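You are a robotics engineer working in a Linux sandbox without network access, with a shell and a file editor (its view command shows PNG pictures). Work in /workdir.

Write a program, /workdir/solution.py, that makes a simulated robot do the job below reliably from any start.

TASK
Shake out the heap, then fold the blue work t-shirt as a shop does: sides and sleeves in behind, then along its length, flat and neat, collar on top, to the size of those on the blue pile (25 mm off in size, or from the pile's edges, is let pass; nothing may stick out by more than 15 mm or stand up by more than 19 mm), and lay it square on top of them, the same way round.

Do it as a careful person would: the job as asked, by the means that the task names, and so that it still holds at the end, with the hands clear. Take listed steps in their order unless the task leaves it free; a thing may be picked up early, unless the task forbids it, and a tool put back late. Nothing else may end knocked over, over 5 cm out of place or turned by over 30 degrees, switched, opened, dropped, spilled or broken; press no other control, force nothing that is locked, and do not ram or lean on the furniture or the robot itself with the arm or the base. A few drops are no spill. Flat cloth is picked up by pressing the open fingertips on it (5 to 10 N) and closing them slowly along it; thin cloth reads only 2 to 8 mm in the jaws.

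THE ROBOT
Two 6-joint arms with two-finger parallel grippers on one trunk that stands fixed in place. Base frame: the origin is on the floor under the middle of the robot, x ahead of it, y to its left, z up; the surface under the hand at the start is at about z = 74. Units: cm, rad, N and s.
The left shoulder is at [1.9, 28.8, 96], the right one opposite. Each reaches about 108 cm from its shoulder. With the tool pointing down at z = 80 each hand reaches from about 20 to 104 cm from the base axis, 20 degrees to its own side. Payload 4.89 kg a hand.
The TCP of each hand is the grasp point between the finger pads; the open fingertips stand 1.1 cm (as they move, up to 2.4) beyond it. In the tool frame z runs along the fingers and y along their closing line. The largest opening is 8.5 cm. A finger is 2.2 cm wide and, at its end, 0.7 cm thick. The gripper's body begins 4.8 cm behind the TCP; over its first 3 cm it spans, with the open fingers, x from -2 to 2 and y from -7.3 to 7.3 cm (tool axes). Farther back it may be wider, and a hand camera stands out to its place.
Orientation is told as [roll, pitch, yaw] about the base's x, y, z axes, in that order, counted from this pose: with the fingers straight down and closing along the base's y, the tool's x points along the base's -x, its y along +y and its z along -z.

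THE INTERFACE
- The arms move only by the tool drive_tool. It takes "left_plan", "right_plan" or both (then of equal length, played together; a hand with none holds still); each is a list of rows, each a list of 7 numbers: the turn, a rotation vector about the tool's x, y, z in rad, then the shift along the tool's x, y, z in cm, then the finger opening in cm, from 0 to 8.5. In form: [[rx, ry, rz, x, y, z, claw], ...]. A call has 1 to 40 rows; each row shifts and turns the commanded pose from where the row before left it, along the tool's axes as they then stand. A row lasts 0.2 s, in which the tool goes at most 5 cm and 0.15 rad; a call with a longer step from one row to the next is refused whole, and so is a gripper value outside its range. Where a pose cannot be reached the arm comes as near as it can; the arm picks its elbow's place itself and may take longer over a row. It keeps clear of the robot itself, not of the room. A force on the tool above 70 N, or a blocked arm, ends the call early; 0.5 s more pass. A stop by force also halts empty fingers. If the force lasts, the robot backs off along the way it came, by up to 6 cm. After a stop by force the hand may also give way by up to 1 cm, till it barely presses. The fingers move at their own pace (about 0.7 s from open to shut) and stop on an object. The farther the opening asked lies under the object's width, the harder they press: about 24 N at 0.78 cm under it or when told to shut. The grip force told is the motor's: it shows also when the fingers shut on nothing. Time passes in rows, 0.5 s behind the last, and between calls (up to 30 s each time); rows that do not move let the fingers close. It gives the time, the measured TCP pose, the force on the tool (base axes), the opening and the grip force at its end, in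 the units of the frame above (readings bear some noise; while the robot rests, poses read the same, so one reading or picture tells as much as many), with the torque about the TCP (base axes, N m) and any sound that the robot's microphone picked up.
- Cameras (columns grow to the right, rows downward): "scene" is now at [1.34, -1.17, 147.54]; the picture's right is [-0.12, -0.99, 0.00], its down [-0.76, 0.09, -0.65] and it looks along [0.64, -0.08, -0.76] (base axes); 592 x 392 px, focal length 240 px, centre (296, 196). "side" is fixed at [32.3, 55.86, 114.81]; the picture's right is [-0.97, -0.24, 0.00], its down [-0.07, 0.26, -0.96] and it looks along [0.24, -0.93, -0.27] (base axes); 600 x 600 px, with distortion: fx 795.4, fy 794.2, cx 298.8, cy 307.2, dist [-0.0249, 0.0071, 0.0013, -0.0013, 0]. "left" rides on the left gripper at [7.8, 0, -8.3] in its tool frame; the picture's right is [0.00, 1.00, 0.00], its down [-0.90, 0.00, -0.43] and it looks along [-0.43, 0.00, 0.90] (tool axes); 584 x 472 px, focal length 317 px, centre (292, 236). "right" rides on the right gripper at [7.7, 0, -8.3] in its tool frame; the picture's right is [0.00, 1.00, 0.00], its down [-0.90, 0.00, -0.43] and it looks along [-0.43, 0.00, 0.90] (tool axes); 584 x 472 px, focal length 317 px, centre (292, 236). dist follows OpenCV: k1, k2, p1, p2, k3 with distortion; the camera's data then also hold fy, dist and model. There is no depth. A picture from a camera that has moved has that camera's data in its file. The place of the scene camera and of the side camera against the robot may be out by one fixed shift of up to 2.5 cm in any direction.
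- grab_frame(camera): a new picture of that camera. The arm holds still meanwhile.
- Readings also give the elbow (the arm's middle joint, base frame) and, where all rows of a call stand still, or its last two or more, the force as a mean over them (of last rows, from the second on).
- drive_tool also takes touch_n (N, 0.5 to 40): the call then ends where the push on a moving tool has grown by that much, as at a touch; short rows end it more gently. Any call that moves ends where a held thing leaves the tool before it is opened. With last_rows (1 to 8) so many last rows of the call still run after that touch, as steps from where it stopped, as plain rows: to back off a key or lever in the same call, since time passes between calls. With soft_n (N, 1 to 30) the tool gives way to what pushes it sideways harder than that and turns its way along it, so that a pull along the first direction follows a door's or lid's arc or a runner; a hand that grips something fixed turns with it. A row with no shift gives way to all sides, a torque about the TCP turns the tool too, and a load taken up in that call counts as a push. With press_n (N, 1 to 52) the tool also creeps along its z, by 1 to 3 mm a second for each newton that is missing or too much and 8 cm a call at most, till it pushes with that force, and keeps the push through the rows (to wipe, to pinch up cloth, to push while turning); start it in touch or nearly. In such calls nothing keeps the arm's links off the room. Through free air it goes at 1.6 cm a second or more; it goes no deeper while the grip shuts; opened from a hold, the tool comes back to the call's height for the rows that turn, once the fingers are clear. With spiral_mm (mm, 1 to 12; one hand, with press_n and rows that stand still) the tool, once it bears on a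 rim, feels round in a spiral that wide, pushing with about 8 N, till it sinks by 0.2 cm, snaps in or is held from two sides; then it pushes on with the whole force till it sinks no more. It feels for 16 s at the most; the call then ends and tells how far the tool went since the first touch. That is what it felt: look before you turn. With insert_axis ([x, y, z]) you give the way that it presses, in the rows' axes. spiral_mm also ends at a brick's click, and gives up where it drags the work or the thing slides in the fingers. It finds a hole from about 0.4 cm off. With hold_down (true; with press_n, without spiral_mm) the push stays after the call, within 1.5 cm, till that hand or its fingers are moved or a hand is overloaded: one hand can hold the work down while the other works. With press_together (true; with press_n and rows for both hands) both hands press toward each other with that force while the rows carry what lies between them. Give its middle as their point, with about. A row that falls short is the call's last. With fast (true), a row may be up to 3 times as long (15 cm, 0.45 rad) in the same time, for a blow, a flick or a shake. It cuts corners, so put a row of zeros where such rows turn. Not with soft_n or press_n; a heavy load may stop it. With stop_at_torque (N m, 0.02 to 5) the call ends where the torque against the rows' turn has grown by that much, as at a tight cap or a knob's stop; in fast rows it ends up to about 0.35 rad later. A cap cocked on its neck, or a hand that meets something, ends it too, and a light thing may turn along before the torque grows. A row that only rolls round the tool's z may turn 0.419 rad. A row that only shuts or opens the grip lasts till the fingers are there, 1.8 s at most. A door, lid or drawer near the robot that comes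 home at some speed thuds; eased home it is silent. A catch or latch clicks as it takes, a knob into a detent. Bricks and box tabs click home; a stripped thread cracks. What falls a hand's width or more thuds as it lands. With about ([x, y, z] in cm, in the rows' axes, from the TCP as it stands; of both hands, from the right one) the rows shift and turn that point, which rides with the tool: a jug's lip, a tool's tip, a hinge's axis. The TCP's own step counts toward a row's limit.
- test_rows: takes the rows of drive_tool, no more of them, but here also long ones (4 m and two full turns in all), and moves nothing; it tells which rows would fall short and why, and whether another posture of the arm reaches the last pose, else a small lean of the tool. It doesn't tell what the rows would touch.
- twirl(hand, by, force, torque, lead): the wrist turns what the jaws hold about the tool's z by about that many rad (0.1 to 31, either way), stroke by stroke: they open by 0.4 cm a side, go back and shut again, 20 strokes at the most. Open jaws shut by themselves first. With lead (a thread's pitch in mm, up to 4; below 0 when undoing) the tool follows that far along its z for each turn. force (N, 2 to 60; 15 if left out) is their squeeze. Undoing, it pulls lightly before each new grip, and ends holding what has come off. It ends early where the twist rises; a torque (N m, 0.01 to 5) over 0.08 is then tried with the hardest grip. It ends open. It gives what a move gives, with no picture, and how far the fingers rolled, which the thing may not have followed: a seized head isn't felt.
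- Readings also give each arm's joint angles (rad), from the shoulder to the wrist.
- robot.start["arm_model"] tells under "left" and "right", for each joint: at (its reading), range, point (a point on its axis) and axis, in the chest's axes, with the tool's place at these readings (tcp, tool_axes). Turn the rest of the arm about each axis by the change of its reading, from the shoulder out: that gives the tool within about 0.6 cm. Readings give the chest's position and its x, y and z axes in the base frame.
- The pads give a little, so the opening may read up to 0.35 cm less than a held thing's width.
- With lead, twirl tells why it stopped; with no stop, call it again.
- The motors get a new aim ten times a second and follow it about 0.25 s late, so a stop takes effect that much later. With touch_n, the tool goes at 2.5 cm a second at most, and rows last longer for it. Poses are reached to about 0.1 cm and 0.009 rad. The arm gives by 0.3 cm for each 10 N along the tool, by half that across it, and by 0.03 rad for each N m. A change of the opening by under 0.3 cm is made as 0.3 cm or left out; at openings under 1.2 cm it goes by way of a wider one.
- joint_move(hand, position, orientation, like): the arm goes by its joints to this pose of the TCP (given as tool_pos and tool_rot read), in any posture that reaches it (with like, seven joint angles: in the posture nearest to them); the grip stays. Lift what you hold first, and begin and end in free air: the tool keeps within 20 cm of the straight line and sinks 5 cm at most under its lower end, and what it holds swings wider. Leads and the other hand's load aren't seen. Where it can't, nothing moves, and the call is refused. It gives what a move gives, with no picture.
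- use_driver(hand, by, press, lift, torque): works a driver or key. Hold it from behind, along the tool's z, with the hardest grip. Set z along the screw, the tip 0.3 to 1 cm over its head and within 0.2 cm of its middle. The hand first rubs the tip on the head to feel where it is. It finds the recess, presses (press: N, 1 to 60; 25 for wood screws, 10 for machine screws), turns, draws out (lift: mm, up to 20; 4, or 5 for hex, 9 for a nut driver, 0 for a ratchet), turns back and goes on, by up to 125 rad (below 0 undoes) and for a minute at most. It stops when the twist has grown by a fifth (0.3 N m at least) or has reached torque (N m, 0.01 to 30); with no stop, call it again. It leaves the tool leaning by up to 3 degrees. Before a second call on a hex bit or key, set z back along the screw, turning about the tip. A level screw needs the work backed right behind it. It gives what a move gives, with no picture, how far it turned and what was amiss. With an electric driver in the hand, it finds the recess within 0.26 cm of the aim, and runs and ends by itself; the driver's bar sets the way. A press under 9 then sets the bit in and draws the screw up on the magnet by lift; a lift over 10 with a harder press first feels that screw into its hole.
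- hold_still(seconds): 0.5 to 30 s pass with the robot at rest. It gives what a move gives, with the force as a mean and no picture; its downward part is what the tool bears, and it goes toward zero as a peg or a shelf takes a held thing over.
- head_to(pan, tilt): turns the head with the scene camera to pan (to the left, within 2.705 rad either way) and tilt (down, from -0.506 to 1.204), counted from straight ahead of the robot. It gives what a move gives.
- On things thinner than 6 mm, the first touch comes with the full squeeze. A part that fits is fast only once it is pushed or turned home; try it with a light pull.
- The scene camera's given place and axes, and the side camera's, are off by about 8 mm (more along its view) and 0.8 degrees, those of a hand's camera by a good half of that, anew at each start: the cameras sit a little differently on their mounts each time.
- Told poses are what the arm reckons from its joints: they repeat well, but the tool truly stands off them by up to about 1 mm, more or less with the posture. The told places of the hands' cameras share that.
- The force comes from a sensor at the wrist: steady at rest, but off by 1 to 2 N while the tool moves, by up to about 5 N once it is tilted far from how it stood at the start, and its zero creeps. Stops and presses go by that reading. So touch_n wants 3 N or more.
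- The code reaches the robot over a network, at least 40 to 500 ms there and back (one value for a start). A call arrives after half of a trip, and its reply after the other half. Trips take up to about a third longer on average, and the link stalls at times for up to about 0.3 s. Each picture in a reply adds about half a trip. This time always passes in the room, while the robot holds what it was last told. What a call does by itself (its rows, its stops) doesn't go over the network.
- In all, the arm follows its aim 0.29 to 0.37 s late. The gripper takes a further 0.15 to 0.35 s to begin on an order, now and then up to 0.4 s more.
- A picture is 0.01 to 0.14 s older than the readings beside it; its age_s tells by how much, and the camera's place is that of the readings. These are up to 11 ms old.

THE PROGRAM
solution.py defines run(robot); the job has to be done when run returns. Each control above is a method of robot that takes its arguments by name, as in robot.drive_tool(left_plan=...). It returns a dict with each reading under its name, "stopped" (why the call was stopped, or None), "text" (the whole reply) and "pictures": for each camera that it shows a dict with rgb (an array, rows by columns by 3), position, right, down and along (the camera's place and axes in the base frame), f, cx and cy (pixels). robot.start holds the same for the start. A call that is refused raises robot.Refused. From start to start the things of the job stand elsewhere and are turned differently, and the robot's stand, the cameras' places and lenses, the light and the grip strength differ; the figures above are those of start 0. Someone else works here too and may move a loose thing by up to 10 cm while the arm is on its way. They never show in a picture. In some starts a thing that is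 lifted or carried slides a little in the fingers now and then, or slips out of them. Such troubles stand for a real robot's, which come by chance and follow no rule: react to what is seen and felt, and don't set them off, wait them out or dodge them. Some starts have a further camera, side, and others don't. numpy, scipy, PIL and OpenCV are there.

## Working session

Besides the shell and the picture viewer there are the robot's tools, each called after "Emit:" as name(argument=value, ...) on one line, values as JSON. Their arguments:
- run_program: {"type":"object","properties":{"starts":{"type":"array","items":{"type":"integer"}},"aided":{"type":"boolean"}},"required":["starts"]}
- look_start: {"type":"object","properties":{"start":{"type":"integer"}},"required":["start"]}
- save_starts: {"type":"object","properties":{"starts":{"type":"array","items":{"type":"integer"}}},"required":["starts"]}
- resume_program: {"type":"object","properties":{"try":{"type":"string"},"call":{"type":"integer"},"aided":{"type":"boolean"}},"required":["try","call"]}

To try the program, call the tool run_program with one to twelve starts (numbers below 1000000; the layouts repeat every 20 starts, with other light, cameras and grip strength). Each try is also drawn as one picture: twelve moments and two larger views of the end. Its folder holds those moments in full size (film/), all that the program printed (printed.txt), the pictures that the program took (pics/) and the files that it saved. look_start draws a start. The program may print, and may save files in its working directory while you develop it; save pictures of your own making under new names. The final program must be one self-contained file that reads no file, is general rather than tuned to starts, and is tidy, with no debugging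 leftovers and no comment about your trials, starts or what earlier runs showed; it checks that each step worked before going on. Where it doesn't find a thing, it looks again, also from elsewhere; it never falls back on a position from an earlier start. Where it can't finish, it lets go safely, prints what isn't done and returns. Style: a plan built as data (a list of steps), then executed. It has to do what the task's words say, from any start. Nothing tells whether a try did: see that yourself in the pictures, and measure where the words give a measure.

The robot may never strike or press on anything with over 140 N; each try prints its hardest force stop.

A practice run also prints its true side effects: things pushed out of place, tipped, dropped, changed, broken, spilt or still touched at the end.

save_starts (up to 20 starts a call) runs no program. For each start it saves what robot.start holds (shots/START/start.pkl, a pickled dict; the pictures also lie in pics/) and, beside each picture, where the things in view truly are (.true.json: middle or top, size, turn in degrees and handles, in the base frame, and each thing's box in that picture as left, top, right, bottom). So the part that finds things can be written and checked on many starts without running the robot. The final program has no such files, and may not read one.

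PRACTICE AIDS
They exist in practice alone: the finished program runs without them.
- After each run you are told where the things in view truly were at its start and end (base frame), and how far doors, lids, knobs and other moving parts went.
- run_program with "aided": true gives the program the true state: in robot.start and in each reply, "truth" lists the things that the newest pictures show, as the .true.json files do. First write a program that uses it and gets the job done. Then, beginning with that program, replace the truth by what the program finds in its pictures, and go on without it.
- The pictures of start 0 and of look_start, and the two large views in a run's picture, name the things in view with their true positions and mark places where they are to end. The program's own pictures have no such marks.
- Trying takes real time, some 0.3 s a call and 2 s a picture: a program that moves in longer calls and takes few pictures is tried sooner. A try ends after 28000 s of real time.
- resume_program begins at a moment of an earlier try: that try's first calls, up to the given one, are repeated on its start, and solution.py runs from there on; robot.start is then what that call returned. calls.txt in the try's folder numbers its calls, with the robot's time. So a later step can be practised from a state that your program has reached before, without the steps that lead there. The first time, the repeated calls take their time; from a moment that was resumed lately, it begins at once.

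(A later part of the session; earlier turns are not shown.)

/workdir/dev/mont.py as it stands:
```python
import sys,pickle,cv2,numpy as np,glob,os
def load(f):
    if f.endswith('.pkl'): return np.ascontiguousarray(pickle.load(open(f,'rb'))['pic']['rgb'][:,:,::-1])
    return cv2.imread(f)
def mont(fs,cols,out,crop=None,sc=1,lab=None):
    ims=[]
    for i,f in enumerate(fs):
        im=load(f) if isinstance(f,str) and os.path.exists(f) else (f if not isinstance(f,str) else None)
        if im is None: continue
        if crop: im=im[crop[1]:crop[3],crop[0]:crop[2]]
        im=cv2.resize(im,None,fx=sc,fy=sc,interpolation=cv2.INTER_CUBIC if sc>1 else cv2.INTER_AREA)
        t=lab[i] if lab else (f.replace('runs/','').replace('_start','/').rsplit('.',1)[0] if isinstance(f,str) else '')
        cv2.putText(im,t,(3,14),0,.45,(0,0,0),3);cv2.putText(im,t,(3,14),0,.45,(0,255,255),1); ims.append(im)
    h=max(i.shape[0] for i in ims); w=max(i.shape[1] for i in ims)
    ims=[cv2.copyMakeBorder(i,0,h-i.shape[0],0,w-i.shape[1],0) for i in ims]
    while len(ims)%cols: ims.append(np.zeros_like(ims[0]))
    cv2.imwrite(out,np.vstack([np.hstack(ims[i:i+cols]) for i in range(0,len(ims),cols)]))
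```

View /workdir/tmp/a.png

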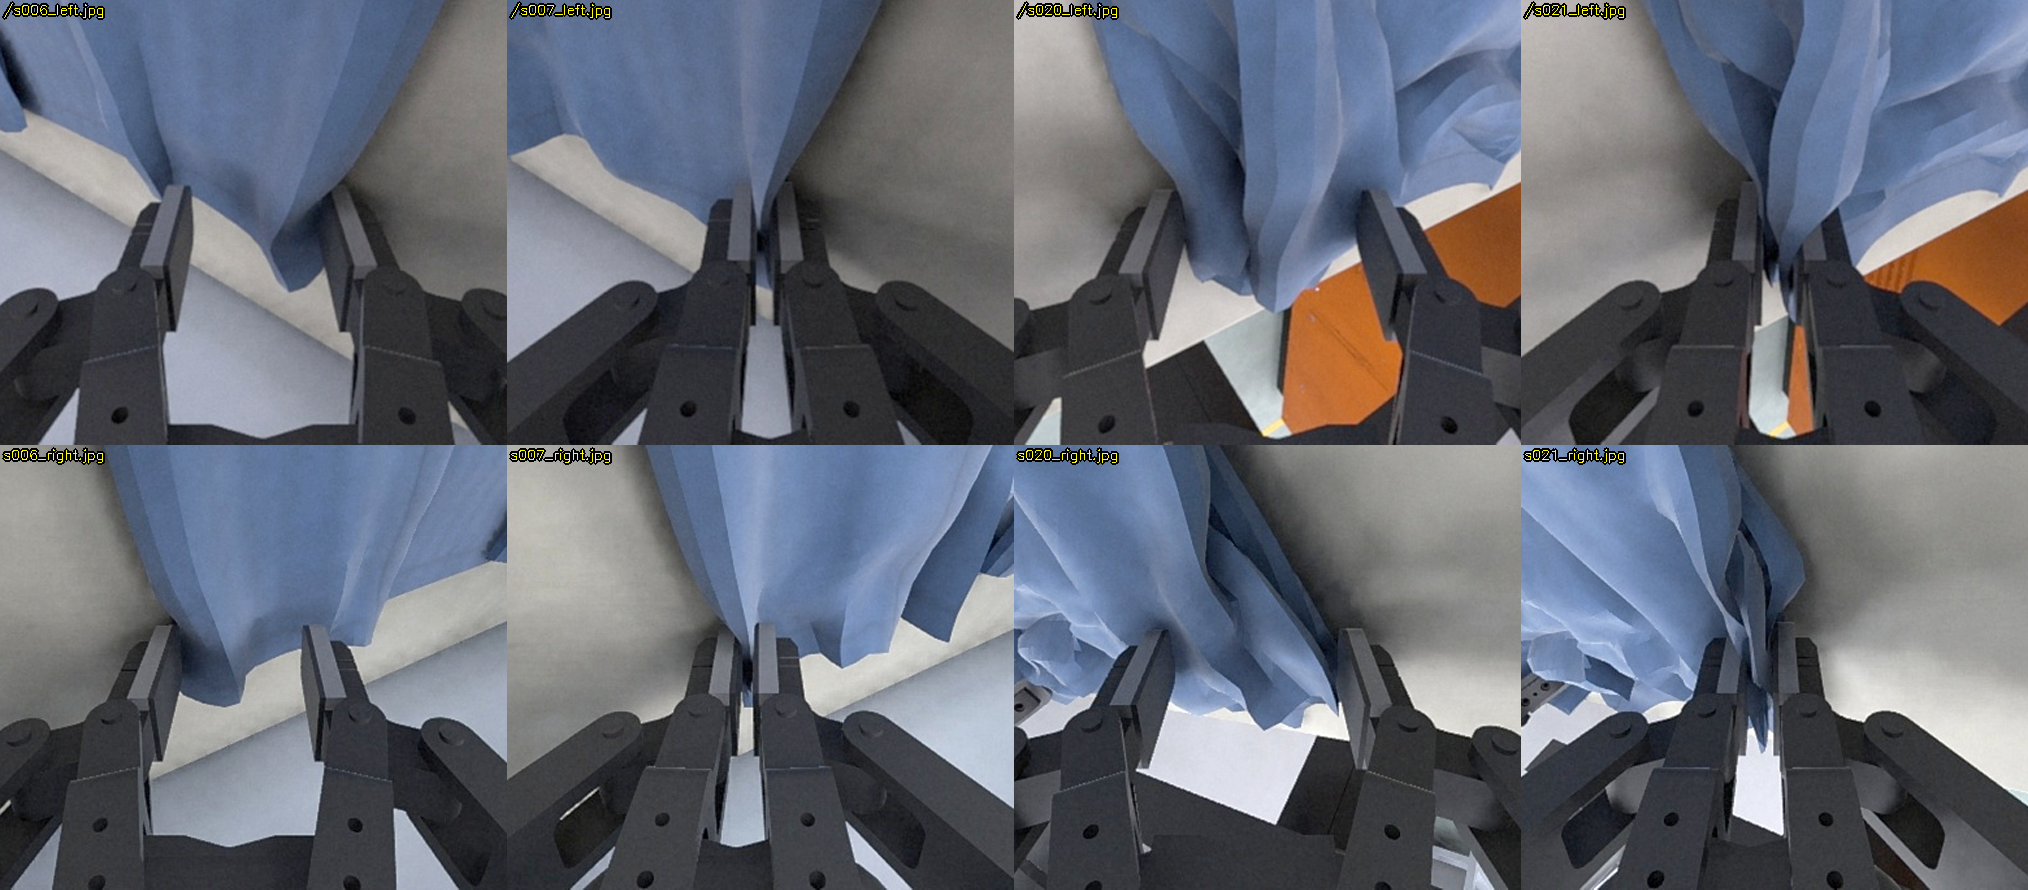

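```bash
cd /workdir; cat tmp/s5.py; ls dev; cat dev/fake*.py | head -220
```

```text
import sys; sys.path.insert(0,'/workdir/dev')
from drive import *
base=dict(S.TUNE)
def f(a):
    name,kw=a; S.TUNE.clear(); S.TUNE.update(base); S.TUNE.update(kw); job=load('strip_'+name); job.arms.robot.verbose=1; do(job,'fold_length'); m=job.arms.robot
    X,Y=(30,76),(-32,12)
    ims=[label(top(job,5,X,Y),name+str(list(kw.items())).replace("'",'').replace(' ',''))]
    m.film=[]; do(job,'lay_on_pile'); c=m.film[0][0]; fr=[fr for fr in m.film if fr[0]==c+2][-1]; x=fr[1]
    ims.append(render(m.cl,(76,122),Y,5,X=np.c_[x[:,2],x[:,1],-x[:,0]])[0]); ims.append(top(job,5,(36,82),(22,66))); ims.append(top(job,5,(36,82),(22,66),under=True))
    return np.vstack(ims)
V=eval(sys.argv[1]); out(par(f,[(n,v) for n in sys.argv[2] for v in V]),9)
base.py
cloth.py
drive.py
ed.py
expA.py
expB.py
expC.py
fit0.py
hooks.py
kin.py
kmock.py
lib0.py
lib1.py
mock.py
mont.py
see0.py
show.py
sim.py
sol004.py
v.py
var.py
zoom.pycat: 'dev/fake*.py': No such file or directory
```

```bash
cd /workdir; cat dev/drive.py dev/mock.py; cat dev/cloth.py; cat tmp/s4.py
```

```text
import sys,os,time; sys.path.insert(0,'/workdir/dev'); sys.path.insert(0,'/workdir')
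from sim import *
W='/workdir/tmp/m'+os.environ.get('W',''); os.makedirs(W,exist_ok=True); os.chdir(W); os.system('rm -f *.pkl')
import solution as S
def save(job,name): pickle.dump(job,open(f'/workdir/tmp/ck_{name}.pk','wb'))
def load(name):
    job=pickle.load(open(f'/workdir/tmp/ck_{name}.pk','rb')); job.arms.robot.film=[]; return job
def fresh(n,**kw):
    m=Sim(n,**kw); m.cl.place([36,-12],0); m.play({},100); job=S.Job(S.Arms(m)); S.find_pile(job); return job
def do(job,*fs):
    for f in fs:
        S._S['step']=f; S.log('STEP',f)
        try: getattr(S,f)(job)
        except S.Setback as e: print('SETBACK',f,e,flush=True)
def top(job,k=5,x=(30,106),y=(-46,28),under=False):
    m=job.arms.robot
    return shot(m,k,x,y,X=m.cl.x*[1,1,-1]+[0,0,148] if under else None)
def sideview(cl,X,k=5,x=(25,110),z=(72,125)): return render(cl,z,(-x[1],-x[0]),k,X=np.c_[X[:,2],-X[:,0],-X[:,1]])[0]
def endview(cl,X,k=5,y=(-50,35),z=(72,125)): return render(cl,z,y,k,X=np.c_[X[:,2],X[:,1],-X[:,0]])[0]
def out(ims,cols): mont(ims,cols,'/workdir/tmp/a.png')
def marks(im,pose,f):
    for h,(x,Q) in pose.items():
        a,b,c,d=(tuple(int(v) for v in f(p)) for p in (x+Q[:,2]*2.4,x-Q[:,2]*5,x+Q[:,2]*2.4+Q[:,1],x+Q[:,2]*2.4-Q[:,1])); cv2.line(im,a,b,(0,0,255),1); cv2.line(im,c,d,(0,255,0),2)
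    return im
def strip(m,idx,k=3.2,x=(30,106),y=(-36,20),z=(72,115)):
    ims=[]
    for i in idx:
        n,X,pose=m.film[i]; a=marks(render(m.cl,x,y,k,X=X)[0],pose,lambda p:((y[1]-p[1])*k,(x[1]-p[0])*k)); b=marks(endview(m.cl,X,k,y,z),pose,lambda p:((y[1]-p[1])*k,(z[1]-p[2])*k))
        im=np.vstack([a,b]); cv2.putText(im,f'{i} #{n}',(2,12),0,.4,(255,255,255),1); ims.append(im)
    return ims
def part(job,sel,k=5,x=(30,76),y=(-32,12),under=False):
    cl=copy.copy(job.arms.robot.cl); cl.T=cl.T[sel(cl.P[cl.T].mean(1))]
    return render(cl,x,y,k,X=cl.x*[1,1,-1] if under else None)[0]
def par(f,args):
    import multiprocessing as mp
    with mp.Pool(2) as p: return p.map(f,args,1)
def label(im,t):
    for i in range(0,len(t),36): cv2.putText(im,t[i:i+36],(2,11+i//3),0,.36,(255,255,255),1)
    return im
import sys,os; sys.path.insert(0,'/workdir/dev')
from kmock import *
import cv2
CORNER=np.array([16.,-64.])
HALF=np.array([(2,0),(0,7.7),(6.8,21),(15.3,35),(28.4,28.8),(28,23.8),(69,23.8)]); OUT=np.vstack([HALF,HALF[:0:-1]*[1,-1]])
def R2(a): return np.array([[np.cos(a),-np.sin(a)],[np.sin(a),np.cos(a)]])
def texture(polys,pile):
    im=np.full((392,568,3),(60,70,70),'u1'); im[(32-16)*4:(109-16)*4,10*4:135*4]=(165,160,142)
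    c,a=pile; box=(np.c_[OUT[:,0].clip(0,36),OUT[:,1].clip(-13.7,13.7)]*[-1,1]+[18,0]); box[[2,-2],0]=14.8; box=box@R2(a).T+c
    for P in [box]+polys: cv2.fillPoly(im,[((P-CORNER)[:,::-1]*4).astype('i4')],(62,90,130))
    cv2.circle(im,(int((c[1]+64)*4),int((c[0]+2-16)*4)),12,(220,140,90),-1)
    return im
def camera(s,cam):
    if cam=='scene': return dict(s.start['pictures']['scene'])
    x,Q,_,_=ARM[cam].fk(s.q[cam]); return dict(position=x+Q@[7.8,0,-8.3],right=Q@[0,1,0],down=Q@[-.903,0,-.429],along=Q@[-.429,0,.903],f=317,cx=292,cy=236,rgb=np.zeros((472,584,3),'u1'))
def render(p,tex,z=74.5,err=None):
    nominal=p
    if err: p=err(p)
    v,u=np.indices(p['rgb'].shape[:2]); d=((u-p['cx'])[..., None]*p['right']+(v-p['cy'])[..., None]*p['down'])/p['f']+p['along']
    t=(z-p['position'][2])/np.minimum(d[...,2],-1e-3); X=(p['position'][:2]+t[...,None]*d[...,:2]-CORNER)*4
    return {**nominal,'rgb':cv2.remap(tex,X[...,1].astype('f'),X[...,0].astype('f'),cv2.INTER_LINEAR)}
def pile_of(n):
    import json,glob
    fs=sorted(glob.glob(f'/workdir/shots/{n}/pics/*.true.json'))
    ts=[x for f in fs for x in json.load(open(f))['things']]
    for f in glob.glob(f'/workdir/runs/00[34]_start{n}/t0.pkl'): ts+=pickle.load(open(f,'rb'))['truth']
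    t=max([x for x in ts if x['name'].startswith('folded')],key=lambda x:x['centre'][2])
    return np.array(t['centre'][:2]),np.radians(t['yaw']+90)
"""My own rough cloth model, for trying fold paths quickly."""
import numpy as np,cv2,scipy.sparse as sp
from scipy.spatial import Delaunay,cKDTree
HALF=np.array([(2.4,0),(2,4),(0,7.9),(6.8,21),(15.3,35),(28.4,28.8),(28,23.8),(68.5,23.8)]); OUT=np.vstack([HALF,HALF[:0:-1]*[1,-1]])
def dot(a,b): return np.einsum('ij,ij->i',a,b)
def cross(a,b): return np.stack([a[:,1]*b[:,2]-a[:,2]*b[:,1],a[:,2]*b[:,0]-a[:,0]*b[:,2],a[:,0]*b[:,1]-a[:,1]*b[:,0]],1)
def mesh(h):
    B=np.vstack([np.linspace(a,b,max(int(round(np.linalg.norm(b-a)/h)),1),endpoint=False) for a,b in zip(OUT,np.roll(OUT,-1,0))])
    hy=23.8/round(23.8/h); hx=40.5/round(40.5/h); G=np.array([(68.5-i*hx,j*hy) for i in range(60) for j in range(-30,31)])
    ins=lambda P:np.array([cv2.pointPolygonTest(OUT.astype('f'),(float(x),float(y)),True) for x,y in P])
    P=np.vstack([B,G[ins(G)>.55*h]]); T=Delaunay(P+np.random.default_rng(0).normal(0,1e-3,P.shape)).simplices
    T=T[ins(P[T].mean(1))>.1]; a,b=P[T[:,1]]-P[T[:,0]],P[T[:,2]]-P[T[:,0]]; A=(a[:,0]*b[:,1]-a[:,1]*b[:,0])/2
    T[A<0]=T[A<0][:,::-1]; return P,T[np.abs(A)>.1]
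class Cloth:
    def __init__(s,h=2.2,c=2.4,thick=.5,mu=.6,mus=.5,comp=.03,drag=2.5,dt=.001,hinge=0,dead=0):
        s.__dict__.update(locals()); s.P,s.T=P,T=mesh(h); n=s.n=len(P); s.h=h
        a,b=P[T[:,1]]-P[T[:,0]],P[T[:,2]]-P[T[:,0]]; A=(a[:,0]*b[:,1]-a[:,1]*b[:,0])/2
        s.m=np.maximum(np.bincount(T.ravel(),np.repeat(A/3,3),n),.6*h*h)[:,None]; E={}
        for t,tri in enumerate(T):
            for k in range(3): E.setdefault(tuple(sorted((tri[k],tri[(k+1)%3]))),[]).append((tri[(k+2)%3],t))
        s.E=e=np.array(list(E)); s.D=sp.csr_matrix((np.tile([-1.,1],len(e)),e.ravel(),np.arange(len(e)+1)*2),(len(e),n)); s.Dt=s.D.T.tocsr(); s.L=np.linalg.norm(s.D@P,axis=1)
        s.rim=np.array([k for k,v in E.items() if len(v)==1])
        cot=lambda u,v:u@v/abs(u[0]*v[1]-u[1]*v[0]); I=[];V=[]
        for (i,j),v in E.items():
            if len(v)<2: continue
            (k,t),(l,u)=v; c1,c2,c3,c4=cot(P[j]-P[i],P[k]-P[i]),cot(P[j]-P[i],P[l]-P[i]),cot(P[i]-P[j],P[k]-P[j]),cot(P[i]-P[j],P[l]-P[j])
            I.append([i,j,k,l]); V.append(np.array([c3+c4,c1+c2,-c1-c3,-c2-c4])/np.sqrt(A[t]+A[u]))
        K=sp.csr_matrix((np.ravel(V),np.ravel(I),np.arange(len(I)+1)*4),(len(I),n)); s.Q=(K.T@K).tocsr()
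        y=P[:,0]**2/2; z=P[:,1]**2/2; kb=981*c**3*A.sum()/((y@s.Q@y+z@s.Q@z)/2); s.Q*=kb
        s.H=H=np.array(I); s.kh=kb*np.linalg.norm(P[H[:,1]]-P[H[:,0]],axis=1)**2/np.array([A[v[0][1]]+A[v[1][1]] for v in E.values() if len(v)==2]); s.th=np.zeros(len(H))
        s.Ht=sp.csr_matrix((np.ones(H.size),(H.T.ravel(),np.arange(H.size))),(n,H.size)); s.cnt=0; s.plastic=np.zeros(len(H)); s.yld=9
        s.k=.22*h*h/dt**2; s.x=np.c_[P,np.full(n,74+thick/2)]; s.v=np.zeros((n,3)); s.held={}; s.keys=np.zeros(0,int); s.sg=np.zeros(0); s.ts=np.zeros((0,3))
        s.S=sp.vstack([sp.eye(n),abs(s.D)[s.L>.9*h]/2]).tocsr()[:n]; s.far=np.linalg.norm(P[:,None]-P[T].mean(1)[None],axis=2)>1.25*h; s.pile=None
        del s.s
    def ground(s,x):
        z=np.where((x[:,0]>33)&(x[:,0]<109)&(x[:,1]>-54),74.,-50.)
        if s.pile is not None: z=np.where(s.pile[0].covers(x[:,:2])&(x[:,2]>s.pile[1]-.8),s.pile[1],z)
        return z+s.thick/2
    def contacts(s,F):
        X=np.vstack([s.x,F]); n=s.n; tri=s.x[s.T]; m=cKDTree(X).sparse_distance_matrix(cKDTree(tri.mean(1)),.8*s.h+.6,output_type='ndarray'); p,t=m['i'],m['j']
        ok=(p>=n)|s.far[np.minimum(p,n-1),t]; p,t=p[ok],t[ok]
        a,b=tri[:,1]-tri[:,0],tri[:,2]-tri[:,0]; N=cross(a,b); nn=dot(N,N)[:,None]+1e-9; U,W=cross(b,N)/nn,cross(N,a)/nn; N/=np.sqrt(nn)
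        r=X[p]-tri[t,0]; u,w,d=dot(r,U[t]),dot(r,W[t]),dot(r,N[t]); B=np.c_[1-u-w,u,w]
        ok=(B.min(1)>-.1)&(np.abs(d)<s.thick+.5); p,t,B,d=p[ok],t[ok],B[ok],d[ok]
        key=p*10000+t; o=np.argsort(key); key,p,t,B,d=key[o],p[o],t[o],B[o],d[o]; sg=np.where(d>0,1.,-1.); ts=np.zeros((len(p),3))
        if len(s.keys):
            j=np.minimum(np.searchsorted(s.keys,key),len(s.keys)-1); old=s.keys[j]==key; ts[old]=s.ts[j[old]]; keep=old&(np.abs(d)<.6*s.thick); sg[keep]=s.sg[j[keep]]
        s.keys,s.sg,s.ts=key,sg,ts; s.N=N[t]*sg[:,None]
        s.J=sp.csr_matrix((np.c_[np.ones(len(p)),-B].ravel(),np.c_[p,s.T[t]].ravel(),np.arange(len(p)+1)*4),(len(p),len(X))); s.Jt=s.J.T.tocsr()[:n]
        cnt=abs(s.J).T@(d*sg<s.thick+.15); s.kc=.25*s.h**2/s.dt**2/np.maximum(np.maximum(cnt[p],cnt[s.T[t]].max(1)),3)
    def step(s,n,pins=(),F0=np.zeros((0,3)),F1=np.zeros((0,3)),ties=()):
        """n substeps; pins: (vertices, where they are to be at the end); F0, F1: finger spheres at the start and end."""
        dt=s.dt; s.contacts(F0); FV=(F1-F0)/(n*dt); g=s.ground(s.x); pv=[(i,(X-s.x[i])/(n*dt)) for i,X in pins]
        for k in range(n):
            x,v=s.x,s.v; d=s.D@x; l=np.sqrt(dot(d,d))+1e-9; e=l-s.L; kk=np.where(e>0,s.k,s.k*s.comp)
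            f=-(s.Dt@(d*((kk*e+s.k*dt*.12*dot(s.D@v,d)/l)/l)[:,None]))-s.Q@(x+v*.003)
            if len(s.keys):
                gap=s.thick-dot(s.J@np.vstack([x,F0+FV*k*dt]),s.N); rv=s.J@np.vstack([v,FV]); vn=dot(rv,s.N); fn=np.maximum(s.kc*(np.minimum(gap,.15)-vn*dt*1.5),0)*(gap>0)
                vt=rv-vn[:,None]*s.N; s.ts+=vt*dt; lim=s.mus*fn/s.kc; s.ts*=np.minimum(1,lim/(np.sqrt(dot(s.ts,s.ts))+1e-12))[:,None]
                ft=s.ts+vt*dt; ft*=(s.kc*np.minimum(1,lim/(np.sqrt(dot(ft,ft))+1e-12)))[:,None]; f+=s.Jt@(fn[:,None]*s.N-ft)
            if s.hinge: f+=s.bend(x)
            for W,Wt,X0,X1,kt in ties:
                ft=kt*(X0+(X1-X0)*k/n-W@x+((X1-X0)/(n*dt)-W@v)*dt*1.2); f+=Wt@ft
            v=v*(1-s.drag*dt)+f*dt/s.m; v[:,2]-=981*dt
            j=np.maximum(np.minimum((g-x[:,2])/dt,5)-v[:,2],0); side=(x[:,2]<73.3)&(g>0); j[side]=0; v[:,2]+=j; v[side,0]=np.minimum(v[side,0],-5)
            v[:,:2]*=np.maximum(0,1-s.mu*j/(np.hypot(v[:,0],v[:,1])+1e-9))[:,None]
            for i,u in pv: v[i]=u
            s.v=v; s.x=x+v*dt
    def bend(s,x):
        """what a torque linear in the angle adds to the quadratic model"""
        s.cnt+=1
        if s.cnt%2==0 and not s.dead: return s.fb
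        a,b,c,d=(x[i] for i in s.H.T); e=b-a; n1,n2=cross(e,c-a),cross(d-a,e); L=np.sqrt(dot(e,e)); q1,q2=np.maximum(dot(n1,n1),4),np.maximum(dot(n2,n2),4)
        th=np.arctan2(dot(cross(n1,n2),e)/L,dot(n1,n2)); th=s.th+(th-s.th+np.pi)%(2*np.pi)-np.pi; th=np.where(np.abs(th)>3.6,(th+np.pi)%(2*np.pi)-np.pi,th); s.th=th
        s.plastic=np.clip(s.plastic,th-s.dead,th+s.dead); tq=s.kh*(s.hinge*(th-np.sin(th))+3*(th-s.plastic)); u1,u2=n1*(tq*L/q1)[:,None],n2*(tq*L/q2)[:,None]; t1,t2=(dot(c-a,e)/L**2)[:,None],(dot(d-a,e)/L**2)[:,None]
        s.fb=s.Ht@np.vstack([-(1-t1)*u1-(1-t2)*u2,-t1*u1-t2*u2,u1,u2]); return s.fb
    def place(s,origin,angle):
        c,si=np.cos(angle),np.sin(angle); s.x[:,:2]=s.P@np.array([[c,si],[-si,c]])+origin
def render(cl,x=(28,108),y=(-50,32),k=5,view=None,X=None):
    X=cl.x if X is None else X
    if view is not None: X=view(X)
    U=np.c_[(y[1]-X[:,1])*k,(x[1]-X[:,0])*k]; H,W=int((x[1]-x[0])*k),int((y[1]-y[0])*k); Z=np.full((H,W),-1e3); ID=np.full((H,W),-1); S=np.zeros((H,W))
    N=cross(X[cl.T[:,1]]-X[cl.T[:,0]],X[cl.T[:,2]]-X[cl.T[:,0]]); N/=np.linalg.norm(N,axis=1)[:,None]+1e-9
    for t,tri in enumerate(cl.T):
        u=U[tri]; lo=np.maximum(np.floor(u.min(0)).astype(int),0); hi=np.minimum(np.ceil(u.max(0)).astype(int)+1,(W,H)); a,b=u[1]-u[0],u[2]-u[0]; D=a[0]*b[1]-a[1]*b[0]
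        if (hi<=lo).any() or abs(D)<1e-3: continue
        px,py=np.arange(lo[0],hi[0])[None]-u[0,0],np.arange(lo[1],hi[1])[:,None]-u[0,1]; p=(px*b[1]-py*b[0])/D; q=(py*a[0]-px*a[1])/D
        z=X[tri[0],2]*(1-p-q)+X[tri[1],2]*p+X[tri[2],2]*q; sl=np.s_[lo[1]:hi[1],lo[0]:hi[0]]; m=(p>=-.01)&(q>=-.01)&(p+q<=1.01)&(z>Z[sl]); Z[sl][m]=z[m]; ID[sl][m]=t
    n=N[ID]; up=n[...,2]>0; n=n*np.where(up,1,-1)[...,None]; sh=np.clip(n@[.35,.35,.87],.15,1)[...,None]
    im=np.where((ID>=0)[...,None],sh*np.where(up[...,None],[230,190,150],[150,200,235]),[110,115,115]).astype('u1')
    Zc=np.maximum(Z,X[:,2].min()); im[np.maximum(np.abs(Zc-np.roll(Zc,1,0)),np.abs(Zc-np.roll(Zc,1,1)))>.42]//=2
    return np.ascontiguousarray(im),Z
import sys; sys.path.insert(0,'/workdir/dev')
from drive import *
def f(a):
    name,kw=a
    job=fresh(4,**kw); m=job.arms.robot; m.verbose=0; m.cl.place([34.,-12],.12); m.flip=True; m.play({},50); job.shirt=S.Frame(np.array([34.,-12]),.12,68.5); S.survey(job); save(job,'laid_'+name)
    do(job,'fold_sides'); save(job,'strip_'+name); print(S._f(job.shirt)); return top(job)
out(par(f,[('a',{}),('b',dict(c=1.4,dead=.3)),('c',dict(c=1.2,dead=.4))]),3)
```

```bash
cd /workdir; cat dev/sim.py; cat dev/kmock.py
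```

```text
"""The kinematic mock with my cloth model under it."""
import os; os.environ['OMP_NUM_THREADS']=os.environ['OPENBLAS_NUM_THREADS']='1'
import sys; sys.path.insert(0,'/workdir/dev')
import mock,inspect,copy
from mock import KMock,ARM,Rot,caps,segd,camera,pile_of,R2,pickle,R0
import cloth; from cloth import *
from mont import mont
class Box:
    def __init__(s,c,a): s.c,s.a=c,a
    def covers(s,P): return (np.abs((P-s.c)@R2(s.a))<[18.3,14]).all(1)
def draw(cl,p,bg,flip):
    X=cl.x-p['position']; z=X@p['along']; U=np.c_[p['cx']+p['f']*(X@p['right'])/np.maximum(z,1),p['cy']+p['f']*(X@p['down'])/np.maximum(z,1)]; H,W=bg.shape[:2]
    Z=np.zeros((H,W)); ID=np.full((H,W),-1); UV=np.zeros((H,W,2)); N=cross(X[cl.T[:,1]]-X[cl.T[:,0]],X[cl.T[:,2]]-X[cl.T[:,0]]); N/=np.linalg.norm(N,axis=1)[:,None]+1e-9
    for t,tri in enumerate(cl.T):
        if z[tri].min()<2: continue
        u=U[tri]; lo=np.maximum(np.floor(u.min(0)).astype(int),0); hi=np.minimum(np.ceil(u.max(0)).astype(int)+1,(W,H)); a,b=u[1]-u[0],u[2]-u[0]; D=a[0]*b[1]-a[1]*b[0]
        if (hi<=lo).any() or abs(D)<1e-3: continue
        px,py=np.arange(lo[0],hi[0])[None]-u[0,0],np.arange(lo[1],hi[1])[:,None]-u[0,1]; q=(px*b[1]-py*b[0])/D; r=(py*a[0]-px*a[1])/D; B=np.dstack([1-q-r,q,r])
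        w=B@(1/z[tri]); sl=np.s_[lo[1]:hi[1],lo[0]:hi[0]]; m=(B.min(2)>-.03)&(w>Z[sl]); Z[sl][m]=w[m]; ID[sl][m]=t; UV[sl][m]=B[m]@cl.P[tri]
    face=dot(N,X[cl.T[:,0]])<0; sh=.55+.45*np.abs(N@[.25,.25,.93]); col=np.array([62,90,130.])*(sh[ID]*(1+.04*np.sin(UV[...,1]*2*np.pi/1.24)))[...,None]
    col[(face[ID]==flip)&(np.abs(UV[...,0]-16)<1.8)&(np.abs(UV[...,1])<6)]=(220,140,90)
    ID[(ID>=0)&(Z<1e-3)]=-1
    return np.where((ID>=0)[...,None],col,bg).astype('u1')
class Sim(KMock):
    def __init__(s,n,flip=False,**kw):
        KMock.__init__(s,n,None); s.cl=Cloth(**{**dict(hinge=1,c=2),**kw}); c,a=pile_of(n); s.cl.pile=(Box(c,a),77.8); s.tex=mock.texture([],(c,a)); s.flip=flip
        s.pose={h:ARM[h].fk(s.q[h])[:2] for h in ARM}; s.aim={h:[s.pose[h]]*30 for h in ARM}; s.jaw=dict(s.w); s.tie={}; s.film=[]; s.quiet=0; s.F={h:np.zeros(3) for h in ARM}; s.gap=9; s.clock=0; s.layers={}; s.verbose=1
    def rep(s,**k):
        o=KMock.rep(s,**k)
        for h in ARM: o[h+'_grip_width']=s.w[h] or (.33*s.layers[h] if h in s.tie else 0.); o[h+'_wrist_force']=s.F[h].tolist()
        return o
    def grab_frame(s,camera):
        p=mock.camera(s,camera); a=mock.render(p,s.tex,74)['rgb']; b=mock.render(p,s.tex,77.3)['rgb']; isp=lambda i:(i[...,1]<140.5)&(np.abs(i[...,2].astype(int)-i[...,0])>30)
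        a[isp(a)]=(150,146,130); a[isp(b)]=b[isp(b)]; return s.rep(pictures={camera:{**p,'rgb':draw(s.cl,p,a,s.flip)}})
    def fingers(s):
        F=[]
        for h in ARM:
            x,Q=s.pose[h]; tip=2.4-1.3*(s.jaw[h]/8.5)**2; L=np.array([(a,b*(s.jaw[h]/2+.35),tip-.4-c) for a in(-.7,.7) for b in(-1,1) for c in(0,.9,1.8,3)])
            F.append(x+L@Q.T+(0 if h not in s.tie and s.jaw[h]>1.5 and not s.pressing else [0,0,500]))
        return np.vstack(F)
    pressing=False
    def touch(s,_): return False
    def tick(s):
        cl=s.cl; F0=s.fingers(); old=dict(s.pose)
        for h in ARM:
            A=s.aim[h]=s.aim[h][-30:]; u,_,v=np.linalg.svd(np.mean([a[1] for a in A],0)); s.pose[h]=(np.mean([a[0] for a in A],0),u@v); s.jaw[h]+=np.clip(s.w[h]-s.jaw[h],-.1,.1)
            if h in s.tie and s.jaw[h]>1.0 and s.w[h]>0: del s.tie[h]; s.F[h]=np.zeros(3)
        F1=s.fingers(); F0=np.where(np.abs(F1-F0)>50,F1,F0); ties=[]; s.clock+=1
        for h,t in s.tie.items():
            L0=t['L']+(t['L0']-t['L'])*t['u']; t['u']=max(t['u']-.012,0); L1=t['L']+(t['L0']-t['L'])*t['u']; X1=s.pose[h][0]+L1@s.pose[h][1].T
            ties.append((t['W'],t['Wt'],old[h][0]+L0@old[h][1].T,X1,t['k'])); s.F[h]=-(t['k']*(X1-t['W']@cl.x)).sum(0)/2.4e6
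        if not ties and s.quiet>25 and cKDTree(cl.x).query(F1,distance_upper_bound=2)[0].min()>2: return
        cl.step(8,F0=F0,F1=F1,ties=ties); s.quiet=s.quiet+1 if np.percentile(np.abs(cl.v).max(1),99)<1.5 and not ties else 0
        if s.clock%25==0: s.film.append((s.n+1,cl.x.astype('f'),{h:s.pose[h] for h in ARM}))
    def under(s,X):
        tri=s.cl.x[s.cl.T]; a,b,r=tri[:,1,:2]-tri[:,0,:2],tri[:,2,:2]-tri[:,0,:2],X[:2]-tri[:,0,:2]; D=a[:,0]*b[:,1]-a[:,1]*b[:,0]+1e-9
        p,q=(r[:,0]*b[:,1]-r[:,1]*b[:,0])/D,(r[:,1]*a[:,0]-r[:,0]*a[:,1])/D; B=np.c_[1-p-q,p,q]; t=np.where(B.min(1)>=0)[0]; return t,B[t]
    def grip(s,h,opening):
        x,Q=s.pose[h]; tip=x+Q[:,2]*2.2; ey=Q[:,1]*[1,1,0]; ey/=np.linalg.norm(ey); ex=np.cross(ey,[0,0,-1]); rows=[]; L=[]; n=0
        for a in(-.8,.8):
            for b,to,up in((-.38,-.25,0),(0,0,.3*opening),(.38,.25,0)):
                t,B=s.under(tip+ex*a+ey*b*opening); n=max(n,len(t)); z=dot(B,s.cl.x[s.cl.T[t],2])
                for r,k in enumerate(np.argsort(z)): w=np.zeros(s.cl.n); w[s.cl.T[t[k]]]=B[k]; rows.append(w); L.append(tip+ex*a+ey*to*(1+r*1.5)+[0,0,up+.45*r+.15])
        if not rows: return
        W=sp.csr_matrix(np.array(rows)); s.layers[h]=n; s.tie[h]=dict(W=W,Wt=W.T.tocsr(),L=(np.array(L)-x)@Q,L0=(W@s.cl.x-x)@Q,u=1.,k=1.6e6/max(np.linalg.eigvalsh((W@W.T).toarray()).max(),1))
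        if s.verbose: print('   grip',h,'layers',n,np.unique((W@s.cl.P/3).round()*3,axis=0).astype(int).tolist())
    def scoop(s,h):
        x,Q=s.pose[h]; tip=x+Q[:,2]*2.2; up=Q[:,1]*np.sign(Q[2,1]); n=up*[1,1,0]; n/=np.linalg.norm(n); ex=np.cross(n,[0,0,1]); fx=Q[:,0]*np.sign(Q[:,0]@ex); rows=[]; L=[]; N=0
        for a in(-.8,.8):
            for b in(0,1.3):
                t,B=s.under(tip+ex*a-n*b); N=max(N,len(t)); z=dot(B,s.cl.x[s.cl.T[t],2])
                for r,k in enumerate(np.argsort(z)): w=np.zeros(s.cl.n); w[s.cl.T[t[k]]]=B[k]; rows.append(w); L.append(tip+fx*a-Q[:,2]*b+up*.45*(r-len(t)/2+.5))
        if not rows: return
        W=sp.csr_matrix(np.array(rows)); s.layers[h]=N; s.tie[h]=dict(W=W,Wt=W.T.tocsr(),L=(np.array(L)-x)@Q,L0=(W@s.cl.x-x)@Q,u=1.,k=1.6e6/max(np.linalg.eigvalsh((W@W.T).toarray()).max(),1))
        if s.verbose: print('   scoop',h,'layers',N,np.unique((W@s.cl.P/3).round()*3,axis=0).astype(int).tolist())
    def hold_still(s,seconds):
        s.play({},int(seconds/.008)); s.t+=seconds; return s.rep()
    def play(s,goal,n,stop=None):
        st={h:s.aim[h][-1] for h in ARM}; rv={h:Rot.from_matrix(st[h][1].T@goal[h][1]).as_rotvec() for h in goal}
        for k in range(1,n+1):
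            for h in ARM: s.aim[h].append((st[h][0]+(goal[h][0]-st[h][0])*k/n,st[h][1]@Rot.from_rotvec(rv[h]*k/n).as_matrix()) if h in goal else st[h])
            s.tick()
            if stop and stop(): return True
    def drive_tool(s,fast=False,**k):
        pl={h:k[h+'_plan'] for h in ARM if h+'_plan' in k}; N=len(list(pl.values())[0]); cur={h:ARM[h].fk(s.q[h])[:2] for h in pl}; w0=dict(s.w); s.pressing='press_n' in k
        if s.pressing and all(abs(cur[h][1][2,1])>.25 for h in pl):
            for h in pl:
                x,Q=cur[h]; cur[h]=(x+Q@np.sum(pl[h],0)[3:6],Q); s.q[h]=ARM[h].ik(*cur[h],s.q[h])[0]
            s.play(cur,60)
            for h in pl:
                if pl[h][-1][6]==0: s.w[h]=0; s.scoop(h)
            s.play({},110); s.t+=4; s.pressing=False; return s.rep()
        if s.pressing:
            for h in pl:
                x,Q=cur[h]; tip=x+Q[:,2]*2.3; d=(tip[2]-s.cl.ground(tip[None])[0])/-Q[2,2]; cur[h]=(x+Q[:,2]*min(d,.3)-[0,0,max(d-.3,0)*-Q[2,2]],Q); s.q[h]=ARM[h].ik(*cur[h],s.q[h])[0]
            s.play(cur,40)
            for h in pl:
                if pl[h][-1][6]==0: s.w[h]=0; s.grip(h,w0[h])
            s.play({},110); s.t+=5; s.pressing=False; return s.rep()
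        f0=dict(s.F); q0=dict(s.q); hit=False
        def touched():
            return any(np.linalg.norm(s.F[h][:2])>.95 or s.pose[h][0][2]-2.4<s.cl.ground(s.pose[h][0][None]+[0,0,9])[0]-.25 for h in pl)
        for i in range(N):
            for h in pl: r=np.array(pl[h][i]); x,Q=cur[h]; cur[h]=(x+Q@r[3:6],Q@Rot.from_rotvec(r[:3]).as_matrix()); s.w[h]=r[6]
            still=all(not np.any(np.abs(pl[h][i][:6])>1e-4) for h in pl) and any(abs(s.w[h]-s.jaw[h])>1 for h in pl)
            if s.play(cur,50 if 'touch_n' in k else 80 if still else 25,touched if 'touch_n' in k else None): hit=True; break
        w=dict(s.w); s.n-=1; KMock.drive_tool(s,fast,**{a:(v[:i+1] if a.endswith('plan') else v) for a,v in k.items()}); s.w=w
        if hit:
            for h in pl: s.q[h]=ARM[h].ik(*s.pose[h],s.q[h])[0]; s.aim[h]=[s.pose[h]]*30
        s.play({},80); return s.rep(stopped='touch' if hit else None)
    def heap(s,seed):
        r=np.random.default_rng(seed); cl=s.cl; cl.place([36,-10],0); i=np.array([r.integers(cl.n)]); a=cl.x[i].copy(); b=np.array([[59,-6,145.]])
        for k in range(200): cl.step(8,[(i,a+(b-a)*k/200)])
        for k in range(330): cl.step(8,[(i,b+[4*np.sin(k/25+seed),4*np.cos(k/33),-k/5])])
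        for k in range(100): cl.step(8)
def shot(s,k=5,x=(28,110),y=(-54,66),X=None):
    im,Z=render(s.cl,x,y,k,X=X); b=s.cl.pile[0]; C=np.array([(-18.3,-14),(18.3,-14),(18.3,14),(-18.3,14)])@R2(b.a).T+b.c
    cv2.polylines(im,[np.c_[(y[1]-C[:,1])*k,(x[1]-C[:,0])*k].astype('i4')],True,(0,200,0),1); cv2.putText(im,f'top {Z.max():.1f} med {np.median(Z[Z>0]):.1f}',(5,im.shape[0]-6),0,.45,(255,255,255),1); return im
import sys,os; sys.path.insert(0,'/workdir/dev')
from kin import *
import kin,pickle
def segd(a,b,c,d):
    t=np.linspace(0,1,9)[:,None]; return np.linalg.norm((a+t*(b-a))[:,None]-(c+t*(d-c))[None],axis=2).min()
def caps(h,q):
    x,Q,P,A=ARM[h].fk(q); o=A[1]*(1 if h=='left' else -1)
    return [(P[1],P[2]-o*13.2,6),(P[2],P[3],5),(P[3]+o*3,P[4],4.5),(P[4]+(P[4]-x+Q[:,2]*24.2)*.3,x-Q[:,2]*24.2,4.2),(x-Q[:,2]*27,x-Q[:,2]*9,4.2),(x-Q[:,2]*8,x,3),(x+Q@[7.8,0,-8.3],x+Q@[7.8,0,-8.3],2.5),(x+Q@[0,5,-6],x+Q@[0,-5,-6],2.3)],P
class KMock:
    class Refused(Exception): pass
    def __init__(s,n,pics):
        s.start=pickle.load(open(f'/workdir/shots/{n}/start.pkl','rb')); s.t=0; s.pics=pics; s.n=0
        s.start['truth']=__import__('json').load(open(f'/workdir/shots/{n}/pics/000_scene.true.json'))['things']
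        s.q={h:np.array(s.start[h+'_joint angles'])[[0,1,3,4,5,6]] for h in ARM}; s.w={h:8.5 for h in ARM}
    def rep(s,**k):
        s.n+=1; o=dict(t=round(s.t,1),stopped=None,text='',pictures={})
        for h in ARM:
            x,Q,_,_=ARM[h].fk(s.q[h]); o[h+'_tool_pos']=x.round(2).tolist(); o[h+'_tool_rot']=Rot.from_matrix(Q@R0.T).as_euler('xyz').tolist(); o[h+'_grip_width']=max(s.w[h],.35); o[h+'_wrist_force']=[0,0,0]
        return {**o,**k}
    def head_to(s,**k): s.t+=1.2; return s.rep()
    def hold_still(s,seconds): s.t+=seconds; return s.rep()
    def grab_frame(s,camera):
        d=s.pics(camera,s); return s.rep(pictures={camera:d['pic']},truth=d['truth'])
    def drive_tool(s,fast=False,**k):
        pl={h:k[h+'_plan'] for h in ARM if h+'_plan' in k}; cur={h:ARM[h].fk(s.q[h])[:2] for h in pl}; N=len(list(pl.values())[0]); assert N<=40; msgs={}
        for i in range(N):
            for h in pl:
                r=np.array(pl[h][i]); assert np.linalg.norm(r[:3])<=.15*(3 if fast else 1)+1e-6 and np.linalg.norm(r[3:6])<=5*(3 if fast else 1)+1e-6 and 0<=r[6]<=8.5,r
                x,Q=cur[h]; cur[h]=(x+Q@r[3:6],Q@Rot.from_rotvec(r[:3]).as_matrix()); s.w[h]=r[6]
                q,e=ARM[h].ik(*cur[h],s.q[h]); dq=np.abs(q-s.q[h]).max(); s.q[h]=q
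                if e>.4: msgs[h+' short']=(i,round(e,1),cur[h][0].round())
                if dq>.7: msgs[h+' jointstep']=(i,round(dq,2))
                if abs(np.sin(q[4]))<.2: msgs[h+' singular']=(i,)
            C={h:caps(h,s.q[h]) for h in ARM}
            if C['right'][1][3][1]<-52.5: msgs['right wall']=(i,C['right'][1][3].round())
            if C['left'][1][3][1]>61: msgs['left wall']=(i,C['left'][1][3].round())
            for h in ARM:
                for a,b_,r in C[h][0]:
                    for p in (a,b_):
                        if p[0]+r>83 and p[2]+r>131: msgs[h+' shelf']=(i,p.round())
            g=min((segd(a,b_,c,d)-r-r2,ia,ib) for ia,(a,b_,r) in enumerate(C['left'][0]) for ib,(c,d,r2) in enumerate(C['right'][0]))
            if g[0]<4 and g[0]<msgs.get('arms',(0,[9]))[1][0]: msgs['arms']=(i,np.round(g,1).tolist())
                
            if 'touch_n' in k and s.touch(s): break
        s.t+=N*.2+.7
        if msgs: print('call',s.n+1,[f.function for f in __import__('inspect').stack()[4:8]],msgs)
        if 'touch_n' in k: return s.rep(stopped='touch')
        return s.rep()
```

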